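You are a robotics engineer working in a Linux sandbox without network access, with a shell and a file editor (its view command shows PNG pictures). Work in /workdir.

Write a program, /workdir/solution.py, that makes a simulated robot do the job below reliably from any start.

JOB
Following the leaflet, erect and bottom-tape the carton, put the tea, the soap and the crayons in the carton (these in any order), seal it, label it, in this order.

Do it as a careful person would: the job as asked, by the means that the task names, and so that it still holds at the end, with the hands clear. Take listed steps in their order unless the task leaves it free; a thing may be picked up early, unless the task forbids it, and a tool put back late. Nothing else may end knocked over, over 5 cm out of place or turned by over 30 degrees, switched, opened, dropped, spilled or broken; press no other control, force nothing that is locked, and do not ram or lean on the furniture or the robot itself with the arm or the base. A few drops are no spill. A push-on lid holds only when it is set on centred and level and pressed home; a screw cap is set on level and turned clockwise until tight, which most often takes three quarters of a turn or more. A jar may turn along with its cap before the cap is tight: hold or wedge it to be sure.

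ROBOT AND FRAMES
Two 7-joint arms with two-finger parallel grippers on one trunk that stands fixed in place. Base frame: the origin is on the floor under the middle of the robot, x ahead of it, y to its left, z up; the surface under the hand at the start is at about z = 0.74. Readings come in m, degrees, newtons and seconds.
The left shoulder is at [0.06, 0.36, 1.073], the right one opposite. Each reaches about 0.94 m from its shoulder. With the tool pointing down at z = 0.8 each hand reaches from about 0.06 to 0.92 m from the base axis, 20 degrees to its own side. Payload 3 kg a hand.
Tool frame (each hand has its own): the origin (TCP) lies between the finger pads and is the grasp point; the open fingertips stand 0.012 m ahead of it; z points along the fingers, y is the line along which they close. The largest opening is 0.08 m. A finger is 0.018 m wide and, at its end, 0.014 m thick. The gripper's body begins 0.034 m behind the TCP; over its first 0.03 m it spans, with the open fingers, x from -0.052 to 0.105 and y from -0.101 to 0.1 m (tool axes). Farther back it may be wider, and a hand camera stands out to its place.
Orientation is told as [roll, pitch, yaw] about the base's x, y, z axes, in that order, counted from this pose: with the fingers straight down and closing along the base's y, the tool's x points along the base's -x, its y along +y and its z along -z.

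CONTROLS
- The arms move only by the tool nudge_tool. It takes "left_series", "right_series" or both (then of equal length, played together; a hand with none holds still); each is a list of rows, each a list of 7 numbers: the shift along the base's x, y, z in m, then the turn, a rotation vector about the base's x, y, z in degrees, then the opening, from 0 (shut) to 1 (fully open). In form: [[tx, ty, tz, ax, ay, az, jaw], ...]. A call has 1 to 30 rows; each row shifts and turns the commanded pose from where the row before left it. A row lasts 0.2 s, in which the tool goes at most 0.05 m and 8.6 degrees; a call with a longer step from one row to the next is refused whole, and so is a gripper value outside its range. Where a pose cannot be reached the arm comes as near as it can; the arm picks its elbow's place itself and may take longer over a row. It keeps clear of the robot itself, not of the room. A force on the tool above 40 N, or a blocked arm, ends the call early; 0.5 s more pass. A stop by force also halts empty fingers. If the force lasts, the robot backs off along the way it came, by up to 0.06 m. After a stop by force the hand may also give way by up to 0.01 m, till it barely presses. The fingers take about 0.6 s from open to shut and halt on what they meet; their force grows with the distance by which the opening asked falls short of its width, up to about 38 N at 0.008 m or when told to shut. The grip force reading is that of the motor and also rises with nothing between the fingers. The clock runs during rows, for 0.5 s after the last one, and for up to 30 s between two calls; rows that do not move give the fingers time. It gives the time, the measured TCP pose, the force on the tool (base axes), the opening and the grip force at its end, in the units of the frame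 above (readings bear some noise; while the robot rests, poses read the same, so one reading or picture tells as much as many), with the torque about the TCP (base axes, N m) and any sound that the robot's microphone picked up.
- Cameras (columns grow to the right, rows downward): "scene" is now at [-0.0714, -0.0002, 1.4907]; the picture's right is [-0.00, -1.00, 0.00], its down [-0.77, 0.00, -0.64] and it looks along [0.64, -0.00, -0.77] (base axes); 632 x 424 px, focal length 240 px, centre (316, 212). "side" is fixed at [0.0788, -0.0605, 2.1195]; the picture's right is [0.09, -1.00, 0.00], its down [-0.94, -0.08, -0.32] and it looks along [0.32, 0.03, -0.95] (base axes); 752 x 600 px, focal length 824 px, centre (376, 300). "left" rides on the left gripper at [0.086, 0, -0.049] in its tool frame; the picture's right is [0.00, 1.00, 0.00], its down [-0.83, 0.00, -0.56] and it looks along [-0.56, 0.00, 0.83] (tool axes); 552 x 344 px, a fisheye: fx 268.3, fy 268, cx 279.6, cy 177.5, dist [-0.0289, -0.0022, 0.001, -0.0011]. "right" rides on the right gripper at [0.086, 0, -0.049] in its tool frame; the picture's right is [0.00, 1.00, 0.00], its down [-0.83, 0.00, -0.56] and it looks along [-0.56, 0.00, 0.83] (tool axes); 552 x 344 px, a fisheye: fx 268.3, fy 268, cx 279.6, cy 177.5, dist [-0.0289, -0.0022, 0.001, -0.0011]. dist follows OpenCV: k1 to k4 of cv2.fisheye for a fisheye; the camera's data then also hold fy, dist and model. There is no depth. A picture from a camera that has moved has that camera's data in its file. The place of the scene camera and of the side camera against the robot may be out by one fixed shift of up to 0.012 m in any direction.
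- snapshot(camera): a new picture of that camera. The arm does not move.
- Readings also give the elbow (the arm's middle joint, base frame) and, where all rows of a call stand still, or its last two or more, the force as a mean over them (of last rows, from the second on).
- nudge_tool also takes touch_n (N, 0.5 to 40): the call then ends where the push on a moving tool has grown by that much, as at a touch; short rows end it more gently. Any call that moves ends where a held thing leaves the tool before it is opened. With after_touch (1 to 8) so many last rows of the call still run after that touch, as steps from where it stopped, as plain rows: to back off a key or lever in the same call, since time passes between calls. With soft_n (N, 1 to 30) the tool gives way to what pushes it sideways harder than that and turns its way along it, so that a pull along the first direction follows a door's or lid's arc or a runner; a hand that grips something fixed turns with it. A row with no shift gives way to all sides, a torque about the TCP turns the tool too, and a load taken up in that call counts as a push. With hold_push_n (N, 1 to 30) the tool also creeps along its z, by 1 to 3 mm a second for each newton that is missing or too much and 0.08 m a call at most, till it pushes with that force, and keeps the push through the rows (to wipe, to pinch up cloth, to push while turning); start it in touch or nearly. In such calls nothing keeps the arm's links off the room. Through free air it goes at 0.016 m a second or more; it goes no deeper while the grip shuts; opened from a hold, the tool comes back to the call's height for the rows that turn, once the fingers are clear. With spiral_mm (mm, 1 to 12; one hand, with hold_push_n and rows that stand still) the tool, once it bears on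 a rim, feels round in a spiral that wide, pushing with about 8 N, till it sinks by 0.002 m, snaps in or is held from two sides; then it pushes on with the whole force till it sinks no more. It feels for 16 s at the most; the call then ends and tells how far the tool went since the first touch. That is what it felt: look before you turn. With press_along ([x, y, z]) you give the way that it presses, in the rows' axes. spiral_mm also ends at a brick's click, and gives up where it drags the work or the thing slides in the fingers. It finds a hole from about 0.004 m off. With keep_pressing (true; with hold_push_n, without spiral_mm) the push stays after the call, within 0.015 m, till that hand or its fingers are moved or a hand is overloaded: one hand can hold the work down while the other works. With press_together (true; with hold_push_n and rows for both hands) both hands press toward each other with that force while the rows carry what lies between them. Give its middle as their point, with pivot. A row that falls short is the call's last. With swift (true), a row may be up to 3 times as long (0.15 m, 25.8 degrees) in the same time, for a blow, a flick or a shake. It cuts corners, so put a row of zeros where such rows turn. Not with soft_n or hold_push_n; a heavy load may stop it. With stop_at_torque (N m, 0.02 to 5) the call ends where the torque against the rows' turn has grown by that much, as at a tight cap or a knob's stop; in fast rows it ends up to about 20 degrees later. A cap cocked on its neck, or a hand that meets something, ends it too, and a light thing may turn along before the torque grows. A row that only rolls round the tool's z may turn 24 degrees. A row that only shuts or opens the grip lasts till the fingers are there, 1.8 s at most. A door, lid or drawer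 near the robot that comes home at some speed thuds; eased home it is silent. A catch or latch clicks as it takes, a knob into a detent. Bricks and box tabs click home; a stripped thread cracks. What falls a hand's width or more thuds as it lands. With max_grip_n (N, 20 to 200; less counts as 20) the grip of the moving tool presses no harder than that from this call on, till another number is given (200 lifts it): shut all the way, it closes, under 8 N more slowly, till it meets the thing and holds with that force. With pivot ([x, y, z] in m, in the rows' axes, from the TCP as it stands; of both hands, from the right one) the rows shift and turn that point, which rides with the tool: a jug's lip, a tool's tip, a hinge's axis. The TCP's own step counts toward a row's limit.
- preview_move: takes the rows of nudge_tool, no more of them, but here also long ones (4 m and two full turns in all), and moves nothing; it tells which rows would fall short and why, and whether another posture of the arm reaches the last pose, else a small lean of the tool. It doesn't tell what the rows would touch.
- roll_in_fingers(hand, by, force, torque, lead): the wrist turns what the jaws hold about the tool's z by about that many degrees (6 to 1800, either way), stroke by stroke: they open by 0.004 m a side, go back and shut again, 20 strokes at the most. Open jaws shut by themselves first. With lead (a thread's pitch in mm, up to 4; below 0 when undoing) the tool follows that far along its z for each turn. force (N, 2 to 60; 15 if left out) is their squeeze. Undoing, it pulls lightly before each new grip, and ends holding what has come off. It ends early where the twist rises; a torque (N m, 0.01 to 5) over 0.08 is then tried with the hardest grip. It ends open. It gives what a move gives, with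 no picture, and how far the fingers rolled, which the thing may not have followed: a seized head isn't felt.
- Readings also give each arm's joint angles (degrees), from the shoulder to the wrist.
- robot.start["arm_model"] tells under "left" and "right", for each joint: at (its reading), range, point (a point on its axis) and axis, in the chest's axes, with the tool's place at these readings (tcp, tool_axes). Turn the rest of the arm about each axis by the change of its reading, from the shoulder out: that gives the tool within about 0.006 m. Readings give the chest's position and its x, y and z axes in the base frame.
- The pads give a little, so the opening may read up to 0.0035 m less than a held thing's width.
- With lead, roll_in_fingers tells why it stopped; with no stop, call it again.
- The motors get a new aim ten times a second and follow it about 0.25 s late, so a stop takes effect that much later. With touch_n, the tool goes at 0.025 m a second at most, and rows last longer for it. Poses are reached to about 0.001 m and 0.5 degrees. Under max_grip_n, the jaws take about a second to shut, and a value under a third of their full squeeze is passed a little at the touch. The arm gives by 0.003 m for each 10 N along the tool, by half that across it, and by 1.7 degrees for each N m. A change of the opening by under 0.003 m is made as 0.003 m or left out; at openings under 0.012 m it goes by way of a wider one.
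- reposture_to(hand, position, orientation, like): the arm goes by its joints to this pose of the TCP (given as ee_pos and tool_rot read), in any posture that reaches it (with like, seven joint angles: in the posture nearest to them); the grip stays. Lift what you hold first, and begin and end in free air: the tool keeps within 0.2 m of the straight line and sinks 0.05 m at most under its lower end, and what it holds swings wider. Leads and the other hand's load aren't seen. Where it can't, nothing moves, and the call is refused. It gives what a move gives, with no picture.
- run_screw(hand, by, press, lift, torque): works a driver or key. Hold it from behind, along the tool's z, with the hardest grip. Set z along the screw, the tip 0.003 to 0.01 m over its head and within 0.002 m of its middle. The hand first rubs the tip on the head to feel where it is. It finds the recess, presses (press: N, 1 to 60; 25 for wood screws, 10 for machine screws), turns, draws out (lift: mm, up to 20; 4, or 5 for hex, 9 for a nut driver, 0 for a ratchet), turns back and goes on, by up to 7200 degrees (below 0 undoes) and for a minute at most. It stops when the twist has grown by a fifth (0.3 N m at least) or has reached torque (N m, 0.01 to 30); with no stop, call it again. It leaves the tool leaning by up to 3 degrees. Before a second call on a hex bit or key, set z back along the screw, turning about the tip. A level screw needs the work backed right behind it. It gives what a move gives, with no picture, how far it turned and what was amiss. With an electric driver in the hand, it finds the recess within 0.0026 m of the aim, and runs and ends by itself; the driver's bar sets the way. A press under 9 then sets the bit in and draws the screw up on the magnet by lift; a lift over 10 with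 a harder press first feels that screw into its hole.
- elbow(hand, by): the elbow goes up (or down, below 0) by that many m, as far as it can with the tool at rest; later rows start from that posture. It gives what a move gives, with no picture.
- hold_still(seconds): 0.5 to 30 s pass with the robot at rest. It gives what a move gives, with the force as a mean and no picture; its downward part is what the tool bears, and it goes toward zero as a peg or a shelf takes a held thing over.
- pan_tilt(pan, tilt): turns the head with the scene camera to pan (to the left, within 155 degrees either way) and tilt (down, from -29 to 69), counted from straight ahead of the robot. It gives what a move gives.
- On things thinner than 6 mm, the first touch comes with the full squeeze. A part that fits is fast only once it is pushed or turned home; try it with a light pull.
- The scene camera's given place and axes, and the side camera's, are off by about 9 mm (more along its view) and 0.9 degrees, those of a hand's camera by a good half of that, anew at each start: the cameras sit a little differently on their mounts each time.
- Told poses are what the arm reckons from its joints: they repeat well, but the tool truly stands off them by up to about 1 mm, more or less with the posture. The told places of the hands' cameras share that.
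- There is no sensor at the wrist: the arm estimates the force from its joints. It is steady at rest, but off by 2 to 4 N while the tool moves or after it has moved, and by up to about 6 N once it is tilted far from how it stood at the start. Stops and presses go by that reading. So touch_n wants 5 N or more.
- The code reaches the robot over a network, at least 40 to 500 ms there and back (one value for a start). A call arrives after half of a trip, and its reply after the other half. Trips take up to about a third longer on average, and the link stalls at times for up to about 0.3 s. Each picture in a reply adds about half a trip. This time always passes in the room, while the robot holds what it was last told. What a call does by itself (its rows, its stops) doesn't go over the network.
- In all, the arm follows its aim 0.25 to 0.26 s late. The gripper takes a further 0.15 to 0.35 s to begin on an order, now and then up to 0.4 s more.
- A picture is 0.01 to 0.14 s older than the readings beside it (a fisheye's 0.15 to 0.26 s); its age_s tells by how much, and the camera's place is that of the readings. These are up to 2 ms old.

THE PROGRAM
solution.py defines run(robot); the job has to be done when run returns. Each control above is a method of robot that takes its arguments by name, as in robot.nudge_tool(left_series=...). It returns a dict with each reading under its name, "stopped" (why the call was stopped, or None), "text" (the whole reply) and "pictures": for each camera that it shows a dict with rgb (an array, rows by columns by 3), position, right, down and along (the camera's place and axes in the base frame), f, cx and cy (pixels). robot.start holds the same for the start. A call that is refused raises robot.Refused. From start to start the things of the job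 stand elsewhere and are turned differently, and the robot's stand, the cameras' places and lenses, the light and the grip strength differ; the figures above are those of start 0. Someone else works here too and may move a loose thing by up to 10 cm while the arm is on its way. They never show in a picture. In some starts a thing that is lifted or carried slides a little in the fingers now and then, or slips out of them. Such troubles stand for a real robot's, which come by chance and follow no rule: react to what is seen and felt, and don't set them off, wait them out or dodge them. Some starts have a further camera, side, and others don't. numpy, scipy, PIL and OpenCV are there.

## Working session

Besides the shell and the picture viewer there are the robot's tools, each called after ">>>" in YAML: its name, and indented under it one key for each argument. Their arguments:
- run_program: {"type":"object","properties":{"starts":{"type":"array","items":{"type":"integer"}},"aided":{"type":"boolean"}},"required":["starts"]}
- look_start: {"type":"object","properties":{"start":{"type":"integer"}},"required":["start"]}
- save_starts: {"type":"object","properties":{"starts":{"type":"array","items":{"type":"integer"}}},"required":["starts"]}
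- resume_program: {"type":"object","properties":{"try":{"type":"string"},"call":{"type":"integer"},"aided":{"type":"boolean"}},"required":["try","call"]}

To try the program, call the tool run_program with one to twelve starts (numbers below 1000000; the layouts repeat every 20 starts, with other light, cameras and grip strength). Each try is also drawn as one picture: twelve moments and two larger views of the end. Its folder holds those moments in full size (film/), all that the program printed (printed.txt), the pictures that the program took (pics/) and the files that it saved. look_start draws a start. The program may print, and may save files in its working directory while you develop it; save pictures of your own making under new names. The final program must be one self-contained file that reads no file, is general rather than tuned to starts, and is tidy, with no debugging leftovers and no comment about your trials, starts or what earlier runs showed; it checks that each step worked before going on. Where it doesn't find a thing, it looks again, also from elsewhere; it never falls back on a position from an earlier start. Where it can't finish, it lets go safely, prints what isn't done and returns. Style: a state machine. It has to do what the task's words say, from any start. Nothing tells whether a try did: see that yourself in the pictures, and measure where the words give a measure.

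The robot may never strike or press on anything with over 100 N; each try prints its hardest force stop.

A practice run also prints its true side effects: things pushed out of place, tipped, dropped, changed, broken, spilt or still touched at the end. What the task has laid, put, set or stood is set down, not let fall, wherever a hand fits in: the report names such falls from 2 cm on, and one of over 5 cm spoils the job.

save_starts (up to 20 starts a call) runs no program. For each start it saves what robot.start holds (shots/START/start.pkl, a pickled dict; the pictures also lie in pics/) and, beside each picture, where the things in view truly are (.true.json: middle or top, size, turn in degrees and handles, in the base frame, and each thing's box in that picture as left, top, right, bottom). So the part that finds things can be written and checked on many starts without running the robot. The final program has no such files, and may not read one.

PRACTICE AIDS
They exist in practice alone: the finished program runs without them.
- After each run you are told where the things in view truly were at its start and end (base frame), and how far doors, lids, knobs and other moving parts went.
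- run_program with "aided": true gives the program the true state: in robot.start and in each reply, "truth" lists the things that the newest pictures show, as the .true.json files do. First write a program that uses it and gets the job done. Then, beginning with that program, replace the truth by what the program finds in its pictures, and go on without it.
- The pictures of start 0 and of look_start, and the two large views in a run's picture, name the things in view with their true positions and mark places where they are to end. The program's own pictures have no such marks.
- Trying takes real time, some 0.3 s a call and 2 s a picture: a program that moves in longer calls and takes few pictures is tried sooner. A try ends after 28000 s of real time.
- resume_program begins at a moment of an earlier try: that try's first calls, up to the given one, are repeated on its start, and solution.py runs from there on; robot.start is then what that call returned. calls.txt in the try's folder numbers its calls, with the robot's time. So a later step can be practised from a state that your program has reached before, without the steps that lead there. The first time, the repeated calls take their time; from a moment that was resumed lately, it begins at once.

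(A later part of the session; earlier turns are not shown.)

```bash
cd /workdir; cat src/c_plan.py
```

```text
# ---------------------------------------------------------------------------- hand poses of the steps
# flat: the folded carton's middle, heading from its short panel to its long one; the bottom flaps are
# on its right. box: the standing carton's middle, heading along the seam; the front wall is on its left.

def pinning(flat, height):
    """The left fingertips on the short panel of the flat carton."""
    return touching(flat(-0.105, 0, height), leaning(flat.a, 33, True), 0.7, (-0.008, 0, 0.012))


def lifting_flap(flat, angle, radius):
    """One right pad against the edge of the long bottom flap, which has risen by angle."""
    tilt = np.interp(angle, (25, 65), (15, 25))
    edge = flat(0.049, -0.051 - radius * cos(angle), 0.009 + radius * sin(angle))
    return touching(edge, tool_axes(flat.n * sin(tilt) - UP * cos(tilt), flat.a), 0.75, (0, 0.03, 0.005))


def opening(stand, skew):
    """The right hand holds the standing tube by its back flap; a left finger swings the short wall out to skew."""
    box = stand.moved(by=90 - skew / 2)
    wall, flap = level(box.heading + skew), UP * cos(28) - box.n * sin(28)
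    corner = box(0.1) - 0.07 * wall
    pushed = corner + 0.115 * wall + 0.004 * level(box.heading + skew - 90) + 0.155 * UP
    held = corner - 0.08 * box.a - 0.002 * box.n + (RIM['bottom'] + 0.003) * UP + 0.047 * flap
    return (touching(pushed, leaning(-stand.n, 78, True), 1.0, (0, -0.04, 0.011)),
            Pose(held, tool_axes(-flap, -box.a), 0.0))


def squeezing(box, start_skew, skew, gap=0.0):
    """Shut fingertips on the tube's two sharp corners, as far apart as these are at skew."""
    line = unit(LENGTH * box.a + WIDTH * level(box.heading + start_skew))
    half = np.linalg.norm(0.2 * X + 0.14 * level(skew)) / 2 + 0.001 + gap
    facing = level(heading_of(line) + np.interp(skew, (110, 160), (0, 20)))
    return tuple(touching(box(up=0.15) + s * half * line, leaning(-s * facing, 80, True), 0.0) for s in (1, -1))


def holding_front_flap(box, skew, flaps, end):
    fold = turn(box.a * flaps[2])
    return Pose(box(up=RIM[end]) + WIDTH / 2 * level(box.heading + skew) + 0.056 * fold @ UP, fold @ leaning(box.a, 0))


def spreading(box, rim, side, angle, lever):
    """Shut fingertips inside a long flap that leans outward by angle."""
    radius = np.interp(angle, (80, 100), (lever, 0.044))
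    point = box(0, side * (0.069 + radius * sin(angle)), rim + radius * cos(angle))
    R = leaning(-side * box.n, np.interp(angle, (30, 80), (20, 0)))
    return touching(point, R, 0.0, (0.008 * np.clip((90 - angle) / 10, -1, 1), 0, 0.012))


def folding_end(box, rim, end, angle, radius, inward=-0.003):
    """Shut right fingertips on top of the edge of a short flap (end: 1 far, -1 near), folded in by angle."""
    ahead = end * (0.098 - radius * sin(angle) + 0.002 * cos(angle) - inward)
    return touching(box(ahead, 0.005, rim - 0.004 + radius * cos(angle) + CARD * sin(angle)), leaning(box.n, 0), 0.0)


def holding_ends(box, rim, depth):
    """The open right fingers on both short flaps."""
    return touching(box(0, -0.045, rim - depth), leaning(box.n, 0), 1.0)


def folding_side(box, rim, side, angle):
    """Shut fingertips outside a long flap that is folded in by angle."""
    radius, tilt = np.interp(angle, (-30, 50), (0.066, 0.05)), np.interp(angle, (-70, -40, 0, 60), (70, 82, 70, 62))
    point = box(0, side * (0.07 - radius * sin(angle) + CARD * cos(angle)), rim + radius * cos(angle) + CARD * sin(angle))
    part = (-0.008 * np.clip((angle + tilt - 90) / 20, -1, 1), 0, 0.012)
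    return touching(point, leaning(-side * box.n, tilt, True), 0.0, part)


def beside_flap(box, rim, side, angle):
    return folding_side(box, rim, side, angle).shifted(side * 0.025 * box.n)


def holding_seam(box, rim, depth):
    """The right fingers on both long flaps at the far end."""
    return touching(box(0.062, 0, rim + CARD - depth), leaning(level(box.heading + 140), 30), 0.9, (0.006, 0, 0.012))


def holding_lid(box, rim, depth):
    """The right fingers on the near right corner of the shut flaps."""
    return touching(box(-0.06, -0.045, rim + CARD - depth), leaning(box.n, 20), 0.3, (0.008, 0, 0.012))


# The roller's way as (ahead, height over the rim, the gun's dip, share of the twist). On a wall the hand is
# twisted against the handle, which turns a little between the pads and so presses the roller on like a spring.
# Raising the gun at the far wall brings the blade to the tape.
TAPE_START = ((-0.125, 0.09, 96, 0), (-0.125, -0.049, 96, 0))
TAPE_NEAR = ((-0.108, -0.044, 96, 0), (-0.108, -0.036, 96, 0.7), (-0.108, 0.003, 96, 0.7))
TAPE_CORNER = ((-0.108, 0.007, 98, 0.1), (-0.106, 0.018, 100, 0), (-0.1, 0.027, 102, 0), (-0.092, 0.026, 103, 0))
TAPE_LAND = ((-0.091, 0.013, 103, 0), (-0.045, 0.013, 112, 0))
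TAPE_TOP = ((-0.02, 0.013, 102, 0), (0.0, 0.013, 90, 0), (0.05, 0.012, 70, 0), (0.1, 0.009, 55, 0))
TAPE_FAR = ((0.107, 0.012, 50, 0), (0.119, 0.012, 40, 0), (0.122, -0.003, 32, 0), (0.113, -0.006, 32, 0),
            (0.113, -0.014, 32, -0.1), (0.113, -0.028, 33, -1), (0.114, -0.044, 34, -1))
TAPE_CUT = tuple((np.interp(dip, (52, 70), (0.114, 0.121)), -0.044, dip, -1) for dip in range(46, 71, 4))
TAPE_END = ((0.135, -0.04, 60, 0), (0.135, 0.08, 80, 0))


def taping(box, rim, way, slip=(0, 0), twist=10, skew=90):
    """The left hand's poses that take the gun's roller along a way. slip: how the gun has slid and pivoted between the pads."""
    poses = []
    for ahead, height, dip, share in way:
        axle = level(box.heading + np.interp(abs(ahead), (0.09, 0.105), (90, skew)))     # parallel to the wall, or the roller would skid
        nose = -cos(dip) * np.cross(axle, UP) - sin(dip) * UP
        grip = box(ahead, 0, rim + height) - np.stack([nose, np.cross(axle, nose), axle], 1) @ ROLLER
        R = tool_axes(-axle, nose) @ turn(UP * share * twist) @ turn(Y * slip[1])
        poses.append(touching(grip, R, None, slip[0] * X))
    return poses


def gripping_gun(gun, rolled=0.0):
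    """The left hand on the handle of the gun, which lies on the table or is rolled up on the rim of its roll."""
    rim, roll = gun(0.046, 0.061), turn(-rolled * gun.a)
    return Pose(rim + roll @ (gun(*GUN_GRIP) - rim), roll @ tool_axes(-UP, gun.a))


def raising_gun(gun, flipped, facing, angle):
    """The left hand on the end of the gun's handle, raised by angle about the gun's nose. facing: 1 if the camera is toward the nose."""
    point = gun(0.156, 0.018 if flipped else -0.016) + turn(angle * gun.n) @ (0.028 * UP - 0.292 * gun.a)
    return Pose(point, turn(-0.45 * angle * gun.n) @ tool_axes(-UP, facing * gun.a))     # the lean makes up for the pads' friction


def clamping(box, side, turned, gap, lift=0.0):
    """Open fingertips gap off a long wall of the carton, which is turned by 0 to 180 from bottom up to upright."""
    slant = np.interp(turned, (0, 180), (35, -25))
    low = 0.105 if turned < 90 else RIM['bottom'] + CARD - 0.105
    height = 0.18 * sin(turned) + low * abs(cos(turned)) ** 1.5 + lift
    point = box(0, side * ((WIDTH + CARD) / 2 + gap + 0.008 * abs(sin(slant))), height)
    return touching(point, turn(box.n * turned) @ leaning(-side * box.n, 90 - slant), 1.0)


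def pushing(box, rim, side, gap):
    """Open fingertips gap off a long wall of the carton."""
    return touching(box(0, side * ((WIDTH + CARD) / 2 + gap), rim - 0.028), leaning(-side * box.n, 50), 1.0, (-0.008, 0, 0.012))


# The hand does not fit into the carton. So a low thing that goes on its floor is taken at one end and
# aslant, and hangs down to the floor when the hand stands upright; the crayons go on the soap.
Style = namedtuple('Style', 'off_centre tilt over_top')
MOVING = Style(0, 0, -0.004), Style(0.015, 25, -0.004)
PACKING = {'tea': Style(0.014, 0, 0.003), 'soap': Style(0.037, 23, 0.005), 'crayons': Style(0.006, 0, 0.002)}
BERTHS = {'tea': (-0.04, 180), 'soap': (0.018, 0), 'crayons': (0.035, 0)}       # the hand's place along the carton, and its yaw


def packing_style(name, size):
    return PACKING[name] if size == GOODS[name] else Style(0.006 if name == 'tea' else 0, 0, 0.002)


def gripping_good(spot, size, style):
    return Pose(spot(-style.off_centre, 0, size[2] + style.over_top), leaning(spot.a, style.tilt), (size[1] + 0.016) / 0.08)


def holding_label(label, ahead, height, jaw=None):
    """The right hand from behind and left of the label, which slopes down and ahead from between its fingers."""
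    return Pose(label(ahead, 0.004, height), tool_axes(unit(label.a - UP) - label.n, -label.n), jaw)


def label_place(box):
    return box.moved(0, WIDTH / 4 - 0.001, 180)


def laying_label(label, lid, laid):
    """The right hand's pose when that much of the label's length lies on the lid."""
    free = (LABEL[0] - 0.008 - laid) * cos(45)
    return holding_label(label, LABEL[0] / 2 - laid - free, lid + free)


def pressing_label(label, ahead, left, height):
    return touching(label(ahead, left, height), leaning(label.n, 45), 0.0, (0.008, 0, 0.012))


# ---------------------------------------------------------------------------- room and reach

class Block:
    """The room that a thing takes; its near face may lean back by slope."""

    def __init__(self, spot, size, slope=0.0):
        self.spot, self.size, self.slope = spot, size, slope

    def gap(self, balls):
        """How far the nearest of some balls (x, y, z, radius) keeps off."""
        a, n, z = np.moveaxis(self.spot.local(balls[..., :3]), -1, 0)
        length, width, height = self.size
        front = (self.slope * z - a - length / 2) / np.hypot(1, self.slope)
        out = np.stack([np.maximum(front, a - length / 2), abs(n) - width / 2, z - height])
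        return (np.linalg.norm(np.maximum(out, 0), axis=0) + np.minimum(out.max(0), 0) - balls[..., 3]).min(-1)


def gun_blocks(gun):
    return [Block(gun.moved(-0.08, -0.016), (0.14, 0.024, 0.042)), Block(gun.moved(0.046, 0.008), (0.105, 0.11, 0.058)),
            Block(gun.moved(0.125, -0.04), (0.06, 0.05, 0.058))]


def carton_blocks(box):
    """The upright carton, its long flaps spread."""
    return [Block(box, (0.21, 0.15, 0.175)), Block(box, (0.2, 0.28, 0.135))]


GUN_BALLS = ((-0.108, 0, 0, 0.016), (*HUB[:2], 0, 0.053), (0.168, 0.037, 0, 0.027))


def hand_balls(pose, load=()):
    """The hand as balls (x, y, z, radius)."""
    half = 0.04 * (pose.jaw or 0)
    balls = [(0, y, z, r) for y in np.linspace(-0.08, 0.08, 7) for z, r in ((-0.056, 0.023), (-0.087, 0.026), (-0.135, 0.022))]
    balls += [(-0.032, 0, -0.063, 0.027), (0.09, 0, -0.068, 0.022), (0, 0, -0.15, 0.046), (0, 0, -0.235, 0.05)]
    balls += [(0, s * (half + y), z, r) for s in (1, -1) for y, z, r in ((0.007, 0.004, 0.008), (0.016, -0.022, 0.011))]
    balls = np.array(balls + list(load))
    return np.c_[pose.p + balls[:, :3] @ pose.R.T, balls[:, 3]]


def sheet(spot, length, width, height=0.0, spacing=0.06):
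    """Points (balls without size) all over a level rectangle."""
    points = product(*(np.linspace(-side / 2, side / 2, int(side / spacing) + 2) for side in (length, width)))
    return np.array([(*spot(a, n, height), 0) for a, n in points])


def spread_over(places, balls):
    """A copy of the balls for each of the places."""
    return np.c_[places, np.zeros(len(places))][:, None] + balls


def cheapest(choices):
    """Of tuples that begin with a cost, the rest of the cheapest."""
    return min(choices, key=lambda choice: choice[0])[1:]


def cramped(gap):
    return np.maximum(1 - gap / 0.04, 0) ** 4


def awkward(p, R):
    """What it costs, counted as lost room, for the right hand to come down to a pose."""
    return 0.008 * np.maximum(strain('right', p, R), strain('right', p + 0.28 * UP, R)) ** 4


class Layout:
    """What stands where on the table, and the choice of places to work in."""

    def __init__(self, table, leaflet, label, gun, goods):
        self.table, self.gun, self.label, self.goods = table, gun, label, goods
        self.leaflet = Block(leaflet, LEAFLET, LEAFLET_SLOPE)
        self.work = self.stand = self.swept = self.open_carton = None

    def fixed_blocks(self):
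        return [self.leaflet, Block(self.label.moved(0.026), FEEDER), Block(self.label, (*LABEL, FEEDER[2]))]

    def blocks(self, without=None):
        return (self.fixed_blocks() + gun_blocks(self.gun) + (carton_blocks(self.open_carton) if self.open_carton else [])
                + [good for name, good in self.goods.items() if name != without])

    def gap(self, balls, without=None):
        return np.min([block.gap(balls) for block in self.blocks(without)], 0)

    def places(self):
        places = np.array([(x, y, 0) for x in np.arange(0.34, 0.66, 0.01) for y in np.arange(-0.06, 0.35, 0.01)])
        if self.table.margin(places).max() < 0.1:
            raise Trouble('there is no place to work on the table')
        return places[self.table.margin(places) > 0.09]

    def place_costs(self, places, empty_handed, with_gun, card, footprint):
        """How cramped some steps, given about the base's axis, are at each place; and the room that they sweep."""
        low = np.vstack([card] + [hand_balls(pose) for _, pose in empty_handed])
        swept = np.vstack([low] + [hand_balls(pose, GUN_BALLS if hand == 'left' else ()) for hand, pose in with_gun])
        gaps = [block.gap(spread_over(places, swept)) for block in self.fixed_blocks()]
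        gaps += [block.gap(spread_over(places, low)) for block in gun_blocks(self.gun)]
        gaps.append(Block(Spot(*SHOULDER['left'][:2], 0), (0.24, 0.24, 0.42)).gap(spread_over(places, swept)))
        gaps.append(self.table.margin(spread_over(places, footprint)).min(1) + 0.01)
        strains = [strain(hand, places + pose.p, pose.R) ** 4 for hand, pose in empty_handed + with_gun]
        return sum(map(cramped, gaps)) + sum(strains), swept

    def work_costs(self, places, heading):
        box = Spot(0, 0, heading)
        poses = [(h, clamping(box, s, turned, 0.02)) for h, s in SIDE.items() for turned in (0, 30, 90, 150, 180)]
        poses += [(h, beside_flap(box, rim, s, angle)) for h, s in SIDE.items() for rim, angle in zip(RIM.values(), (-55, -80))]
        poses.append(('right', Arms.aloft(folding_end(box, RIM['bottom'], 1, 0, FLAP))))
        with_gun = [('left', pose) for rim in RIM.values() for pose in taping(box, rim, TAPE_START + TAPE_FAR[2::4] + TAPE_CUT[-1:] + TAPE_END[:1])]
        with_gun.append(('right', holding_seam(box, RIM['top'], 0)))
        corners = [clamping(box, side, turned, -0.012).p + turn(box.n * turned) @ (end * LENGTH / 2 * box.a + up * UP)
                   for turned, side, end, up in product(range(0, 181, 15), (1, -1), (1, -1), (-0.105, 0.07))]
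        card = np.vstack([sheet(box, 0.21, 0.27, 0.09), np.c_[corners, np.zeros(len(corners))]])
        return self.place_costs(places, poses, with_gun, card, sheet(box, LENGTH, WIDTH))

    def stand_costs(self, places, flat):
        stand = Spot(0, 0, 0)
        lying, tube = stand.moved(by=-90), stand.moved(by=72)
        pairs = [(pinning(lying, 0.01), lifting_flap(lying, 0, 0.08)), opening(stand, 0), opening(stand, 90),
                 squeezing(tube, 36, 36, 0.03), squeezing(tube, 36, 130)]
        card = np.vstack([sheet(Spot(0, 0, flat.heading).toward(lying, share), *FLAT) for share in np.linspace(0, 1, 13)])
        return self.place_costs(places, [item for pair in pairs for item in zip(HANDS, pair)], [], card, sheet(stand, 0.24, 0.1))

    def choose_places(self, flat):
        """Where to open the carton (stand) and where to do the rest (work): with most room and reach, and leaving room for the goods."""
        places = self.places()
        distance = np.linalg.norm((places - flat.origin)[:, :2], axis=1)
        headings = np.arange(-25, 6, 5)
        work_costs, work_swept = zip(*[self.work_costs(places, heading) for heading in headings])
        work_costs = np.array(work_costs) + 2 * distance ** 2 + 0.002 * abs(headings)[:, None]
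        stand_costs, stand_swept = self.stand_costs(places, flat)
        choices = []
        for _ in range(8):
            turned, work = np.unravel_index(work_costs.argmin(), work_costs.shape)
            work = places[work]
            costs = stand_costs + 0.2 * distance + 0.4 * np.linalg.norm(places - work, axis=1)
            stand = places[costs.argmin()]
            self.work, self.stand = Spot(*work[:2], headings[turned]), Spot(*stand[:2], 0)
            slide = [sheet(flat.toward(Spot(*stand[:2], flat.heading), share), *FLAT) for share in (0, 0.5)]
            slide += [sheet(self.stand.moved(by=50).toward(self.work, share), 0.24, 0.18) for share in (0, 0.5, 1)]
            self.swept = np.vstack([work_swept[turned] + (*work, 0), stand_swept + (*stand, 0)] + slide)
            lack = max(0.012 - self.room_for_goods(), 0)
            choices.append((work_costs.min() + costs.min() + (lack / 0.005) ** 2, self.work, self.stand, self.swept))
            if not lack:
                break
            work_costs[:, places[:, 1] < work[1] + 0.03] += 100
            stand_costs[places[:, 1] < stand[1] + 0.03] += 1
        self.work, self.stand, self.swept = cheapest(choices)

    def labelling_place(self, box):
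        """Where the sealed carton leaves room at the feeder and both hands reach its lid."""
        places, spot, lid = self.places(), Spot(0, 0, box.heading), RIM['top'] + CARD
        label = label_place(spot)
        poses = [('right', laying_label(label, lid, 0.02)), ('left', pressing_label(label, 0.04, -0.012, lid))]
        costs, _ = self.place_costs(places, poses, [], *[sheet(spot, LENGTH, WIDTH)] * 2)
        at_feeder = np.vstack([hand_balls(holding_label(self.label, ahead, FEEDER[2])) for ahead in (-0.08, -0.04)])
        costs += cramped(Block(spot, (LENGTH, WIDTH, lid)).gap(spread_over(-places, at_feeder)))
        x, y, _ = places[np.argmin(costs + 0.5 * np.linalg.norm((places - box.origin)[:, :2], axis=1))]
        return Spot(x, y, box.heading)

    def room_for_goods(self):
        trial, least = copy(self), 1
        trial.goods = dict(self.goods)
        for name in self.in_the_way():
            spot, room = trial.free_place(name)
            trial.goods[name] = Block(spot, self.goods[name].size)
            least = min(least, room)
        return least

    def in_the_way(self):
        return [name for name, good in self.goods.items() if good.gap(self.swept) < 0.02]

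    def best_grip(self, name, styles, spot=None):
        """Of some ways to grip a good, from either end, the first with room for the hand: its pose, the good's spot and that room."""
        choices = []
        for rank, (style, by) in enumerate(product(styles, (0, 180))):
            turned = (spot or self.goods[name].spot).moved(by=by)
            pose = gripping_good(turned, self.goods[name].size, style)
            room = self.gap(np.vstack([hand_balls(pose), hand_balls(pose.raised(0.1))]), name)
            room = min(room, 0.008) - awkward(pose.p, pose.R)
            choices.append((1e-4 * (rank // 2) + 5e-6 * abs(wrap(turned.heading - 50)) - room, pose, turned, room))
        return cheapest(choices)

    def free_place(self, name):
        """A spot for a good, out of the way of the work and with room to take it up again; and that room."""
        good = self.goods[name]
        places = np.array([(x, y, 0) for x in np.arange(0.25, 0.85, 0.01) for y in np.arange(-0.6, 0.4, 0.01)])
        low = self.swept[self.swept[:, 2] - self.swept[:, 3] < TABLE + good.size[2] + 0.025]
        work_gap = (np.linalg.norm(places[:, None, :2] - low[:, :2], axis=2) - low[:, 3]).min(1) - 0.055
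        choices = []
        for heading in range(-30, 121, 30):
            spot = Spot(0, 0, heading)
            body = spread_over(places, sheet(spot, *good.size[:2]))
            poses = [gripping_good(spot, good.size, style) for style in (MOVING[0], packing_style(name, good.size))]
            hands = spread_over(places, np.vstack([*map(hand_balls, poses)]))
            room = np.min([work_gap - 0.02, self.gap(body, name), self.table.margin(body).min(1) - 0.01, self.gap(hands, name) + 0.01,
                           *[block.gap(hands) + 0.01 for block in carton_blocks(self.work)]], 0)
            cost = (-np.minimum(room, 0.03) + 3 * sum(awkward(places + pose.p, pose.R) for pose in poses)
                    + 0.01 * np.linalg.norm((places - good.spot.origin)[:, :2], axis=1))
            choices.append((cost.min(), Spot(*places[cost.argmin(), :2], heading), room[cost.argmin()]))
        return cheapest(choices)

    def best_drag(self, name):
        """Shut fingertips on top of a good, and the shift that slides it to where it can be gripped."""
        good, shifts = self.goods[name], []
        for distance, heading in product((0.02, 0.04, 0.06), range(0, 360, 30)):
            shift = distance * level(heading)
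            spot = Spot(*(good.spot.origin + shift)[:2], good.spot.heading)
            body = np.vstack([sheet(good.spot.toward(spot, share), *good.size[:2], spacing=0.015) for share in (0.5, 1)])
            room = min(self.best_grip(name, MOVING, spot)[2], self.gap(body, name) + 0.005, self.table.margin(spot.origin) - 0.025)
            shifts.append((0.01 * distance - room, shift))
        poses = [touching(good.spot(up=good.size[2]), leaning(level(yaw), 0), 0.0) for yaw in range(-60, 151, 15)]
        return max(poses, key=lambda pose: self.gap(hand_balls(pose), name) - awkward(pose.p, pose.R)), *cheapest(shifts)
```

```bash
cd /workdir; sed -n 1,290p src/d_job.py
```

```text
# ---------------------------------------------------------------------------- the job

class Job:
    """The state machine. Each state is a method that returns the name of the next one.

    survey > make_room > lay_out > stand_up > inspect. From there on, inspect checks the carton after
    each step and picks the next: square, place_tube, spread, fold_ends, fold_sides, take_gun (> tape >
    return_gun > check_gun), turn_over, spread, pack, the same folding and taping, place_parcel,
    take_label (> stick_label), finish. Any trouble leads to recover, too much of it to give_up.
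    """

    STEPS = ('erect the carton', 'tape the bottom', *(f'pack the {name}' for name in GOODS), 'tape the top', 'label the carton')
    MOST_VISITS = 9

    def __init__(self, robot):
        self.arms = Arms(robot)
        self.eyes = Eyes(robot, self.arms)
        self.state, self.visits, self.done = 'survey', Counter(), set()
        self.layout = self.flat = None
        self.carton = self.before = None                # the carton as last seen or expected, and as it was before the step
        self.good_home = None                           # the pose in which the good in the hand was taken up
        self.gun = self.gripped_hub = None              # where the gun last lay while it is in use, and how it is held
        self.gun_flipped = False
        self.packed, self.sounded_right, self.dabbed = {}, False, False

    def run(self):
        while self.state:
            self.visits[self.state] += 1
            if self.state != 'inspect' and self.visits[self.state] > self.MOST_VISITS:
                self.state = 'give_up'
            try:
                self.state = getattr(self, self.state)()
            except (Trouble, self.arms.robot.Refused) as trouble:
                print(f'{self.state}: {trouble}')
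                self.state = 'recover'
        missing = [step for step in self.STEPS if step not in self.done]
        print('Not done: ' + ', '.join(missing) if missing else 'The carton is packed, sealed and labelled.')

    def expect(self, **changes):
        self.before, self.carton = self.carton, self.carton._replace(**changes)

    def look_at_carton(self):
        """Measures the carton. Tells whether it stands."""
        seen = self.eyes.carton(*filter(None, (self.carton, self.before)))
        self.flat, self.carton, self.before = (None, seen, None) if isinstance(seen, Carton) else (seen, None, None)
        return self.carton is not None

    def askew(self):
        return self.carton.end == 'bottom' and self.carton.skew < 83 and max(self.carton.flaps) < 20

    def inspect(self):
        if not self.look_at_carton():
            return 'lay_out'
        box, _, flaps, end = self.carton
        if flaps == SEALED:
            return 'check_tape'
        if self.askew():
            return 'square' if box.heading > 35 else 'place_tube'
        self.done.add('erect the carton')
        if min(flaps) > (40 if self.visits['fold_sides'] < 4 else 30):
            return 'take_gun' if box.near(self.layout.work, 0.01, 5) or self.visits['centre'] > 2 else 'centre'
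        if not box.near(self.layout.work, *((0.015, 5) if end == 'bottom' and abs(flaps[2]) < 10 else (0.05, 20))):
            return 'place_tube'
        if end == 'top':
            self.layout.open_carton = box
            for name in [name for name in self.layout.goods if self.eyes.holds(box, name) and self.visits['pack']]:
                self.packed[name] = self.layout.goods.pop(name)
                self.done.add(f'pack the {name}')
            if self.layout.goods:
                return 'pack' if max(flaps[2:]) < -52 else 'spread'
        if min(flaps[:2]) < 40:
            return 'fold_ends' if max(flaps[2:]) < -23 else 'spread'
        return 'fold_sides'

    def check_tape(self):
        box, _, _, end = self.carton
        if f'tape the {end}' in self.done or self.sounded_right and self.eyes.taped(box, RIM[end]):
            self.done.add(f'tape the {end}')
        elif self.visits['tape'] < 2:
            return 'take_gun'
        return 'turn_over' if end == 'bottom' else 'check_label'

    def check_label(self):
        if not self.eyes.labelled(label_place(self.carton.box), RIM['top'] + CARD):
            return 'place_parcel'
        if not self.dabbed:
            return 'dab_label'
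        self.done.add('label the carton')
        return 'finish'

    def finish(self):
        self.arms.park()

    # ---- trouble

    def holds_gun(self):
        return self.gripped_hub is not None and self.arms.holds('left')

    def withdraw(self):
        """Puts a good in the hand back, and takes the hands away from the work."""
        arms = self.arms
        arms.wait(1)                                    # fingers that have lost a thing take a moment to shut
        if arms.holds('right') and self.good_home:
            self.set_down(self.good_home)
        free = [h for h in HANDS if not (h == 'left' and self.holds_gun())]
        arms.go(**{h: [arms.aim[h].opened(min(arms.width(h) / 0.08 + 0.2, 1))] for h in free})
        arms.go(**{h: [arms.aim[h].shifted(-0.015 * arms.aim[h].R[:, 2])] for h in free}, exact=False)
        arms.park(*free)

    def recover(self):
        self.withdraw()
        if self.holds_gun():
            return 'return_gun'
        if self.gun and self.visits['check_gun'] < 6:
            return 'check_gun'
        return 'inspect' if self.carton else 'make_room' if self.layout and self.layout.work else 'survey'

    def give_up(self):
        for action in self.withdraw, self.drop_nothing, self.withdraw:
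            with suppress(Trouble, self.arms.robot.Refused):
                action()

    def drop_nothing(self):
        """Lowers whatever the hands still hold till it rests on something."""
        self.gripped_hub = self.good_home = None
        for hand in filter(self.arms.holds, HANDS):
            self.arms.lower(hand, self.arms.aim[hand].at_height(0.02))

    # ---- getting ready

    def survey(self):
        self.layout, self.flat = self.eyes.survey()
        self.layout.choose_places(self.flat)
        return 'make_room'

    def make_room(self):
        names = self.layout.in_the_way()
        if not names:
            return 'lay_out'
        name = max(names, key=lambda name: round(self.layout.best_grip(name, MOVING)[2], 3))
        self.layout.goods[name] = self.eyes.good(name, self.layout.goods[name])
        if name in self.layout.in_the_way():
            self.put_aside(name)
        return 'make_room'

    def put_aside(self, name):
        pose, spot, room = self.layout.best_grip(name, MOVING)
        if room < 0.001:
            return self.drag(name)
        goal, room = self.layout.free_place(name)
        if room < 0:
            raise Trouble(f'there is no room to put the {name} aside')
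        self.take_good(name, pose)
        self.set_down(Pose(goal.world(spot.local(pose.p)), goal.axes @ spot.axes.T @ pose.R, pose.jaw))
        self.layout.goods[name].spot = goal
        if not self.eyes.good_in_place(name, self.layout.goods[name]):
            self.layout.goods[name] = self.eyes.good(name, self.layout.goods[name])

    def drag(self, name):
        arms, (pose, shift) = self.arms, self.layout.best_drag(name)
        arms.travel(right=pose.raised(0.02))
        arms.press('right', pose, 9)
        arms.move('right', arms.aim['right'].shifted(shift), step=0.006)

    def take_good(self, name, pose):
        good = self.layout.goods[name]
        self.arms.travel(right=pose.raised(0.05))
        if not self.eyes.good_in_place(name, good):
            raise Trouble(f'the {name} has been moved')
        self.arms.move('right', pose, step=0.015)
        if abs(self.arms.grip('right', 0.0) - good.size[1]) > 0.006:
            raise Trouble(f'the {name} is not between the fingers')
        self.good_home = pose

    def set_down(self, pose):
        self.arms.travel(right=pose.raised(0.02).opened(None))
        self.arms.lower('right', pose.raised(0.001))
        self.arms.grip('right', pose.jaw)
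        self.good_home = None
        self.arms.move('right', pose.raised(0.1))

    # ---- erecting the carton

    def lay_out(self):
        """Slides the flat carton under the left fingertips to where it is opened, its bottom flaps toward the robot."""
        arms, goal = self.arms, self.layout.stand.moved(by=-90)
        self.flat = flat = self.eyes.flat(self.flat)
        if flat.near(goal, 0.025, 10):
            return 'stand_up'
        by = wrap(goal.heading - flat.heading)
        by += 3 * np.sign(by)                           # the card lags behind the fingers
        yaw = -60 - by / 2
        if not flat.near(goal, 0.04, 180):              # both fingers bear only if they slide abreast
            yaw += wrap(heading_of(goal.origin - flat.origin) - yaw, 180)
            yaw += 180 * (yaw < -185) - 180 * (yaw > 55)
            by = np.clip(yaw + by, -185, 55) - yaw
        way = [flat] + [Spot(goal.x, goal.y, flat.heading + part) for part in np.linspace(0, by, 7)]
        self.flat = way[-1]
        way = [touching(spot(0.02, 0, 0.011), leaning(level(yaw + spot.heading - flat.heading), 0), 1.0) for spot in way]
        arms.park('right')
        arms.travel(left=way[0].raised(0.025))
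        if not self.eyes.flat_in_place(flat):
            raise Trouble('the flat carton has been moved')
        arms.press('left', way[0], 11)
        arms.move('left', *[pose.shifted(arms.aim['left'].p - way[0].p) for pose in way], step=0.02)
        arms.move('left', way[-1].raised(0.05))
        return 'lay_out'

    def stand_up(self):
        """Lifts a bottom flap, stands the carton up by it and swings it open once, after which it stands by itself."""
        arms, flat, stand = self.arms, self.flat, self.layout.stand
        arms.travel(left=pinning(flat, 0.025), right=lifting_flap(flat, 3, 0.082).raised(0.02))
        arms.go([pinning(flat, 0.002)], [lifting_flap(flat, 3, 0.082)], step=0.005)
        arms.move('right', *[lifting_flap(flat, a, 0.066) for a in (3, 12, 25, 40, 55)],
                  lifting_flap(flat, 65, 0.064), lifting_flap(flat, 65, 0.042), step=0.006)
        grip = arms.aim['right']._replace(p=flat(0.049, -0.049 - 0.047 * cos(65), 0.01 + 0.047 * sin(65)), jaw=0.0)
        arms.move('right', grip, step=0.008)
        if not 0.0015 < arms.grip('right', 0.0) < 0.006:
            raise Trouble('the bottom flap is not between the fingers')
        self.before, self.carton = flat, Carton(stand.moved(by=72), 40, (0, 0, 0, -27), 'bottom')
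        swinging, holding = opening(stand, 3)
        ready = swinging.shifted(0.02 * stand.a)
        arms.move('left', arms.aim['left'].raised(0.05), ready.shifted(0.1 * stand.n))
        arms.move('right', Pose(grip.p + 0.08 * UP + 0.03 * flat.n, lifting_flap(flat, 0, 0).R), holding.raised(0.015), step=0.02)
        arms.move('right', holding.raised(0.015), holding.raised(0.015), holding, step=0.005)
        arms.move('left', ready, step=0.02)
        arms.go(*zip(*[opening(stand, skew) for skew in np.linspace(3, 90, 10)]), step=0.008)
        arms.wait(2)
        arms.go(*zip(*[opening(stand, skew) for skew in np.linspace(90, 35, 6)]), step=0.008)
        arms.grip('right', 0.5)
        arms.go([arms.aim['left'].shifted(0.08 * stand.n)], [arms.aim['right'].raised(0.07)])
        return 'inspect'

    def square(self):
        """Pushes the sharp corners together well past square, so that the tube springs back to square."""
        box, skew, *_ = self.carton
        self.carton = self.carton._replace(box=Spot(box.x, box.y, heading_of(LENGTH * box.a + WIDTH * level(box.heading + skew)) - 35), skew=88)
        self.arms.travel(**dict(zip(HANDS, squeezing(box, skew, skew, 0.03))))
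        self.arms.go(*zip(*[squeezing(box, skew, angle) for angle in np.linspace(skew, 135, 10)]), step=0.008)
        self.arms.wait(2)
        self.arms.go(*zip(*[squeezing(box, skew, angle) for angle in np.linspace(135, 60, 6)]), step=0.008)
        return 'inspect'

    def place_tube(self):
        """Takes the tube by its front flap to the work place, or back to where it can be squared."""
        arms, carton = self.arms, self.carton
        goal = self.layout.stand.moved(by=52) if self.askew() else self.layout.work
        way = [holding_front_flap(carton.box.toward(goal, share), *carton[1:]) for share in np.linspace(0, 1, 10)]
        arms.park('right')
        arms.travel(left=way[0].opened(0.6))
        if arms.grip('left', 0.0) < 0.0015:
            raise Trouble('the front flap is not between the fingers')
        arms.move('left', *[pose.raised(0.002) for pose in way], way[-1], step=0.02)
        arms.grip('left', 0.4)
        self.carton = carton._replace(box=goal)
        return 'inspect'

    # ---- shutting an end

    def spread(self):
        """Bends the long flaps outward, clear of the short ones; at the top so far that the hand can reach in."""
        arms, box, rim = self.arms, self.carton.box, RIM[self.carton.end]
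        most, rest = (80, 38) if self.carton.end == 'bottom' else (115, 67)
        start = -vec(*self.carton.flaps[2:])
        levers = np.interp(start - start[::-1], (-25, 0, 25), (0.058, 0.053, 0.042))   # evens out the two pushes, or the tube would slide

        def both(angles):
            return [[spreading(box, rim, side, angle, lever) for angle in column]
                    for side, column, lever in zip((1, -1), np.transpose(angles), levers)]

        arms.travel(**{h: way[0] for h, way in zip(HANDS, both([start - 14]))})
        arms.go(*both([np.minimum(start + by, most) for by in np.linspace(0, most - start.min(), 14)]))
        arms.wait(1 if self.carton.end == 'bottom' else 4)
        arms.go(*both([(angle, angle) for angle in np.linspace(most, rest - 20, 5)]))
        self.carton = self.carton._replace(flaps=(0, 0, -rest, -rest))
        return 'inspect'

    def fold_ends(self):
        """Folds a short flap in by pressing on its edge, which pins the light carton to the table meanwhile."""
        box, rim = self.carton.box, RIM[self.carton.end]
        flaps = list(self.carton.flaps)
        standing, end = (0, -1) if flaps[0] < 40 else (1, 1)
        angles = np.linspace(flaps[standing], 90, 10)
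        way = [folding_end(box, rim, end, angle, np.interp(angle, (20, 60), (0.068, 0.074))) for angle in angles]
        self.arms.travel(left=Arms.PARK['left'], right=way[0].raised(0.015))
        self.arms.move('right', *way, step=0.004)
        self.arms.move('right', *[folding_end(box, rim, end, angle, 0.059, 0.013) for angle in (100, 110)], step=0.008)
        self.arms.move('right', *[folding_end(box, rim, end, angle, 0.075) for angle in range(90, 39, -10)], step=0.015)
        flaps[standing] = 54
        self.carton = self.carton._replace(flaps=tuple(flaps))
```

```bash
cd /workdir; sed -n 291,560p src/d_job.py; grep -n dbg src/* dev/h_*.py
```

```text
        return 'inspect'

    def fold_sides(self):
        """Folds the long flaps over the short ones, which are held down for it, and creases them."""
        arms, box, rim = self.arms, self.carton.box, RIM[self.carton.end]
        starts = {h: max(angle - 15, -80) for h, angle in zip(HANDS, self.carton.flaps[2:])}
        arms.travel(left=beside_flap(box, rim, 1, starts['left']), right=holding_ends(box, rim, -0.08))
        if max(self.carton.flaps[2:]) < 25:
            arms.move('right', holding_ends(box, rim, 0.02), step=0.01)
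        for hand, side in SIDE.items():
            if hand == 'right':
                arms.travel(right=beside_flap(box, rim, side, starts[hand]))
            way = [folding_side(box, rim, side, angle) for angle in np.linspace(starts[hand], 90, 14)]
            arms.move(hand, *way, way[-1].raised(-0.007), step=0.008)
        arms.wait(8)
        arms.go(*[[folding_side(box, rim, side, angle) for angle in (75, 60, 45, 30, 10)] for side in (1, -1)])
        self.carton = self.carton._replace(flaps=(88, 88, 48, 48))
        return 'inspect'

    def slide(self, goal):
        """Slides the carton between both hands."""
        box, rim = self.carton.box, RIM[self.carton.end]

        def both(spot, gap):
            return [[pushing(spot, rim, side, gap)] for side in (1, -1)]

        self.arms.travel(**{h: way[0] for h, way in zip(HANDS, both(box, 0.012))})
        self.arms.go(*both(box, -0.002), step=0.005)
        self.carton = self.carton._replace(box=goal)
        self.arms.go(*both(goal, -0.002), step=0.01)
        self.arms.go(*both(goal, 0.012), step=0.01)
        return 'inspect'

    def centre(self):
        return self.slide(self.layout.work)

    # ---- taping

    def gun_way(self):
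        """From over the gun's place to beside the carton. The gun is rolled on edge first, where its weight cannot twist it."""
        box, lying = self.carton.box, gripping_gun(self.gun, 44)
        on_edge, hanging = taping(box.moved(left=0.1), RIM['bottom'], ((0.14, 0.18, 150, 0), (0.0, 0.1, 100, 0)))
        return lying.at_height(0.2), on_edge._replace(p=vec(0.62, self.layout.gun.y / 2 + 0.12, TABLE + 0.44)), hanging

    def lift_gun(self):
        arms, gun = self.arms, self.gun
        pose = gripping_gun(gun).opened(0.55)
        behind = pose.shifted(-0.012 * gun.a)
        arms.travel(left=behind.raised(0.06)._replace(R=turn(30 * UP) @ pose.R))
        arms.move('left', behind.raised(0.06))
        if not self.eyes.gun_in_place(gun):
            raise Trouble('the gun has been moved')
        arms.move('left', behind, pose, step=0.01)
        if abs(arms.grip('left', 0.0) - 0.022) > 0.004:
            raise Trouble("the gun's handle is not between the fingers")
        self.gripped_hub = self.eyes.hub()
        arms.move('left', *[gripping_gun(gun, rolled) for rolled in range(4, 45, 4)], exact=False)

    def take_gun(self):
        in_use = self.gun
        self.gun, self.gun_flipped = self.eyes.gun(in_use or self.layout.gun)
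        if self.gun_flipped:
            return 'replace_gun'
        if not in_use and not self.gun.near(self.layout.gun, 0.04, 24):
            self.layout.gun = self.gun                  # someone has given it a new place
        self.lift_gun()
        lifted, on_edge, hanging = self.gun_way()
        self.arms.move('left', lifted, on_edge, step=0.025, exact=False)
        self.arms.straighten('left')
        self.arms.cross('left', hanging)
        return 'tape'

    def tape(self):
        """Runs the gun up the near wall, along the seam and down the far wall, while the right hand holds the carton."""
        arms, box, rim = self.arms, self.carton.box, RIM[self.carton.end]
        if not self.eyes.carton(self.carton).box.near(box, 0.008, 3):
            raise Trouble('the carton has been moved')
        slip = self.eyes.gun_slip(self.gripped_hub)
        if (abs(slip) > (0.01, 4)).any():
            raise Trouble('the gun has slipped in the fingers')
        slip[1] += 1.5                                  # the twist at the near wall makes it pivot
        twist = np.interp(arms.reading['left_grasp_force'], (20, 38), (22, 15))

        def roll(way, step):
            arms.move('left', *taping(box, rim, way, slip, twist, self.carton.skew), step=step)
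            return arms.heard

        arms.heard = ''
        arms.travel(right=holding_seam(box, rim, -0.06))
        arms.press('right', holding_seam(box, rim, 0.004), 25)
        self.expect(flaps=SEALED)
        roll(TAPE_START, 0.025)
        self.sounded_right = False
        caught = 'rip' in roll(TAPE_NEAR, 0.005)
        roll(TAPE_CORNER, 0.005)
        slip = self.eyes.gun_slip(self.gripped_hub)
        landing = taping(box, rim, TAPE_LAND, slip)[0]
        arms.press('left', landing.raised(0.005), arms.force('left')[2] + 10)
        felt = vec(arms.aim['left'].p[2] - landing.p[2], 0)
        slip += felt
        roll(TAPE_LAND, 0.005)
        clear = holding_lid(box, rim, -0.05)
        arms.move('right', arms.aim['right'].raised(0.02), arms.aim['right'].raised(0.04).shifted(-0.14 * box.n),
                  clear.shifted(0.06 * box.a - 0.12 * box.n))
        slip = self.eyes.gun_slip(self.gripped_hub) + felt
        roll(TAPE_TOP, 0.008)
        arms.move('right', clear)
        arms.press('right', holding_lid(box, rim, 0.004), 20)
        slip = self.eyes.gun_slip(self.gripped_hub) + felt + (0, 1)
        torn = 'snap' in roll(TAPE_FAR, 0.005)
        arms.heard = ''
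        for stage in TAPE_CUT:
            if 'snap' in roll([stage], 0.005):
                self.sounded_right = caught and not torn
                break
        roll([(*stage[:3], 0), *TAPE_END], 0.02)
        arms.park('right')
        return 'return_gun'

    def return_gun(self):
        _, on_edge, hanging = self.gun_way()
        self.arms.move('left', self.arms.aim['left'].at_height(hanging.p[2] - TABLE - 0.02), exact=False)
        if self.arms.aim['left'].R[2, 0] < -0.4:
            self.arms.cross('left', hanging)
            self.arms.cross('left', on_edge)
        self.gun = self.layout.gun
        pose = gripping_gun(self.gun)
        self.arms.move('left', pose.raised(0.15), pose.raised(0.06), step=0.025, exact=False)
        self.arms.lower('left', pose)
        self.arms.grip('left', 0.55)
        self.arms.move('left', self.arms.aim['left'].shifted(-0.012 * self.gun.a))
        return 'check_gun'

    def check_gun(self):
        self.gripped_hub = None
        self.gun, self.gun_flipped = self.eyes.gun(self.gun)
        if not self.gun_flipped and self.gun.near(self.layout.gun, 0.035, 20):
            self.gun = None
        return 'replace_gun' if self.gun and self.visits['replace_gun'] < 4 else 'inspect'

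    def replace_gun(self):
        """Hangs the fallen gun from the end of its handle, which swivels between the pads, and lays it down at its place, right side up."""
        arms, flipped, angles = self.arms, self.gun_flipped, np.linspace(0, 90, 13)
        facing, = cheapest((strain('left', *raising_gun(self.gun, flipped, facing, 0)[:2]), facing) for facing in (1, -1))
        up = [raising_gun(self.gun, flipped, facing, angle) for angle in angles]
        home = self.layout.gun.moved(np.interp(self.layout.gun.x, (0.47, 0.53), (0.025, 0)))        # clear of the robot's body
        down = [raising_gun(home, False, -facing if flipped else facing, angle) for angle in angles]
        arms.travel(left=up[0].raised(0.04).opened(0.55))
        arms.move('left', up[0], step=0.01)
        if abs(arms.grip('left', 0.0) - 0.022) > 0.004:
            raise Trouble("the gun's handle is not between the fingers")
        arms.move('left', *up, up[-1].raised(0.02), step=0.015, exact=False)
        self.gun = home
        arms.move('left', down[-1].raised(0.02), *down[::-1], step=0.015, exact=False)
        arms.grip('left', 0.55)
        return 'check_gun'

    # ---- turning it upright and packing it

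    def turn_over(self):
        """Clamps the carton between the open fingertips of both hands and turns it end over end."""
        arms, box, work = self.arms, self.carton.box, self.layout.work

        def both(*stages):
            return [[clamping(box.toward(work, stage[0] / 180), side, *stage) for stage in stages] for side in (1, -1)]

        arms.travel(**{h: way[0] for h, way in zip(HANDS, both((0, 0.02)))})
        arms.go(*both((0, -0.005)), step=0.005)
        self.expect(box=work, skew=180 - self.carton.skew, flaps=(0, 0, 0, 0), end='top')
        arms.go(*both(*[(turned, -0.005, 0.008) for turned in np.linspace(0, 180, 30)]))
        arms.go(*both((180, -0.005)), step=0.004)
        arms.go(*both((180, 0.025)), step=0.01)
        self.visits = Counter(turn_over=self.visits['turn_over'])
        return 'inspect'

    def pack(self):
        arms, layout, box = self.arms, self.layout, self.carton.box
        name = next(iter(layout.goods))
        good = layout.goods[name] = self.eyes.good(name, layout.goods[name])
        style, (ahead, yaw) = packing_style(name, good.size), BERTHS[name]
        pose, _, room = layout.best_grip(name, [style])
        if room < 0.003:
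            self.put_aside(name)
            return 'pack'
        arms.park('left')
        self.take_good(name, pose)
        floor = 2 * CARD + (self.packed['soap'].size[2] if name == 'crayons' else 0)
        down = Pose(box(ahead, 0, max(0.069, floor + good.size[2] + style.over_top - 0.002)), leaning(level(box.heading + yaw), 0))
        arms.travel(right=down.raised(0.035))
        arms.lower('right', down)
        arms.grip('right', pose.jaw)
        self.good_home = None
        arms.move('right', down.at_height(0.26))
        return 'inspect'

    # ---- labelling

    def place_parcel(self):
        """Slides the sealed carton between both hands to where it leaves room at the feeder."""
        box = self.carton.box
        goal = self.layout.labelling_place(box)
        if box.near(goal, 0.015, 180) or self.visits['place_parcel'] > 2:
            return 'take_label'
        return self.slide(goal)

    def take_label(self):
        """Pinches the end of the label that stands out of the feeder and peels it off."""
        arms, top = self.arms, FEEDER[2]
        arms.park('left')
        self.layout.label = label = self.eyes.label(self.layout.label)
        ready = holding_label(label, -0.08, top + 0.005, 0.4)
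        arms.travel(right=ready)
        arms.move('right', holding_label(label, -0.04, top + 0.005), holding_label(label, -0.04, top + 0.013), step=0.006)
        arms.move('right', holding_label(label, -0.042, top + 0.017, 0.2))
        arms.move('right', holding_label(label, -0.044, top + 0.021, 0.0))
        arms.grip('right', 0.0)
        arms.move('right', holding_label(label, -0.04, top + 0.09), step=0.005)
        arms.move('right', holding_label(label, -0.04, top + 0.2))
        if arms.width('right') < 0.00005:
            raise Trouble('the label is not between the fingers')
        return 'stick_label'

    def stick_label(self):
        """Sets the label's free end on the front flap, pins it there and lets go."""
        arms, lid = self.arms, RIM['top'] + CARD
        label = label_place(self.carton.box)
        start = laying_label(label, lid, 0)
        arms.travel(left=pressing_label(label, 0.04, -0.16, lid + 0.04))
        arms.move('right', start.raised(0.1), start.raised(0.015))
        arms.move('right', start, laying_label(label, lid, 0.02), step=0.004)
        arms.move('left', pressing_label(label, 0.04, -0.012, lid + 0.03), step=0.02)
        arms.go([pressing_label(label, 0.04, -0.012, lid - 0.002)], [laying_label(label, lid, 0.04)], step=0.004)
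        arms.grip('right', 0.25)
        arms.move('right', arms.aim['right'].shifted(-0.04 * label.a), step=0.004)
        arms.move('right', arms.aim['right'].shifted(0.14 * label.n + 0.03 * UP))
        return 'dab_label'

    def dab_label(self):
        arms, label, lid = self.arms, label_place(self.carton.box), RIM['top'] + CARD
        if np.linalg.norm(arms.aim['left'].p - label(up=lid)) > 0.06:
            arms.travel(left=pressing_label(label, 0.04, 0, lid + 0.02))
        for left in (0, -0.02, 0.02):
            arms.move('left', *[pressing_label(label, ahead, left, lid + height)
                                for ahead in np.linspace(0.04, -0.04, 5) for height in (0.02, 0.003, -0.002, -0.002, 0.02)], step=0.012)
        self.dabbed = True
        return 'inspect'


def run(robot):
    Job(robot).run()
src/a_shapes.py:103:        self.dbg = round(float(covered / (area + 1)), 2), round(float(shown / (length + 1)), 2), round(fine(best))
dev/h_truth.py:51:    r = _fit(self, *a); _DBG.append((*self.dbg, bool(r))); return r
```

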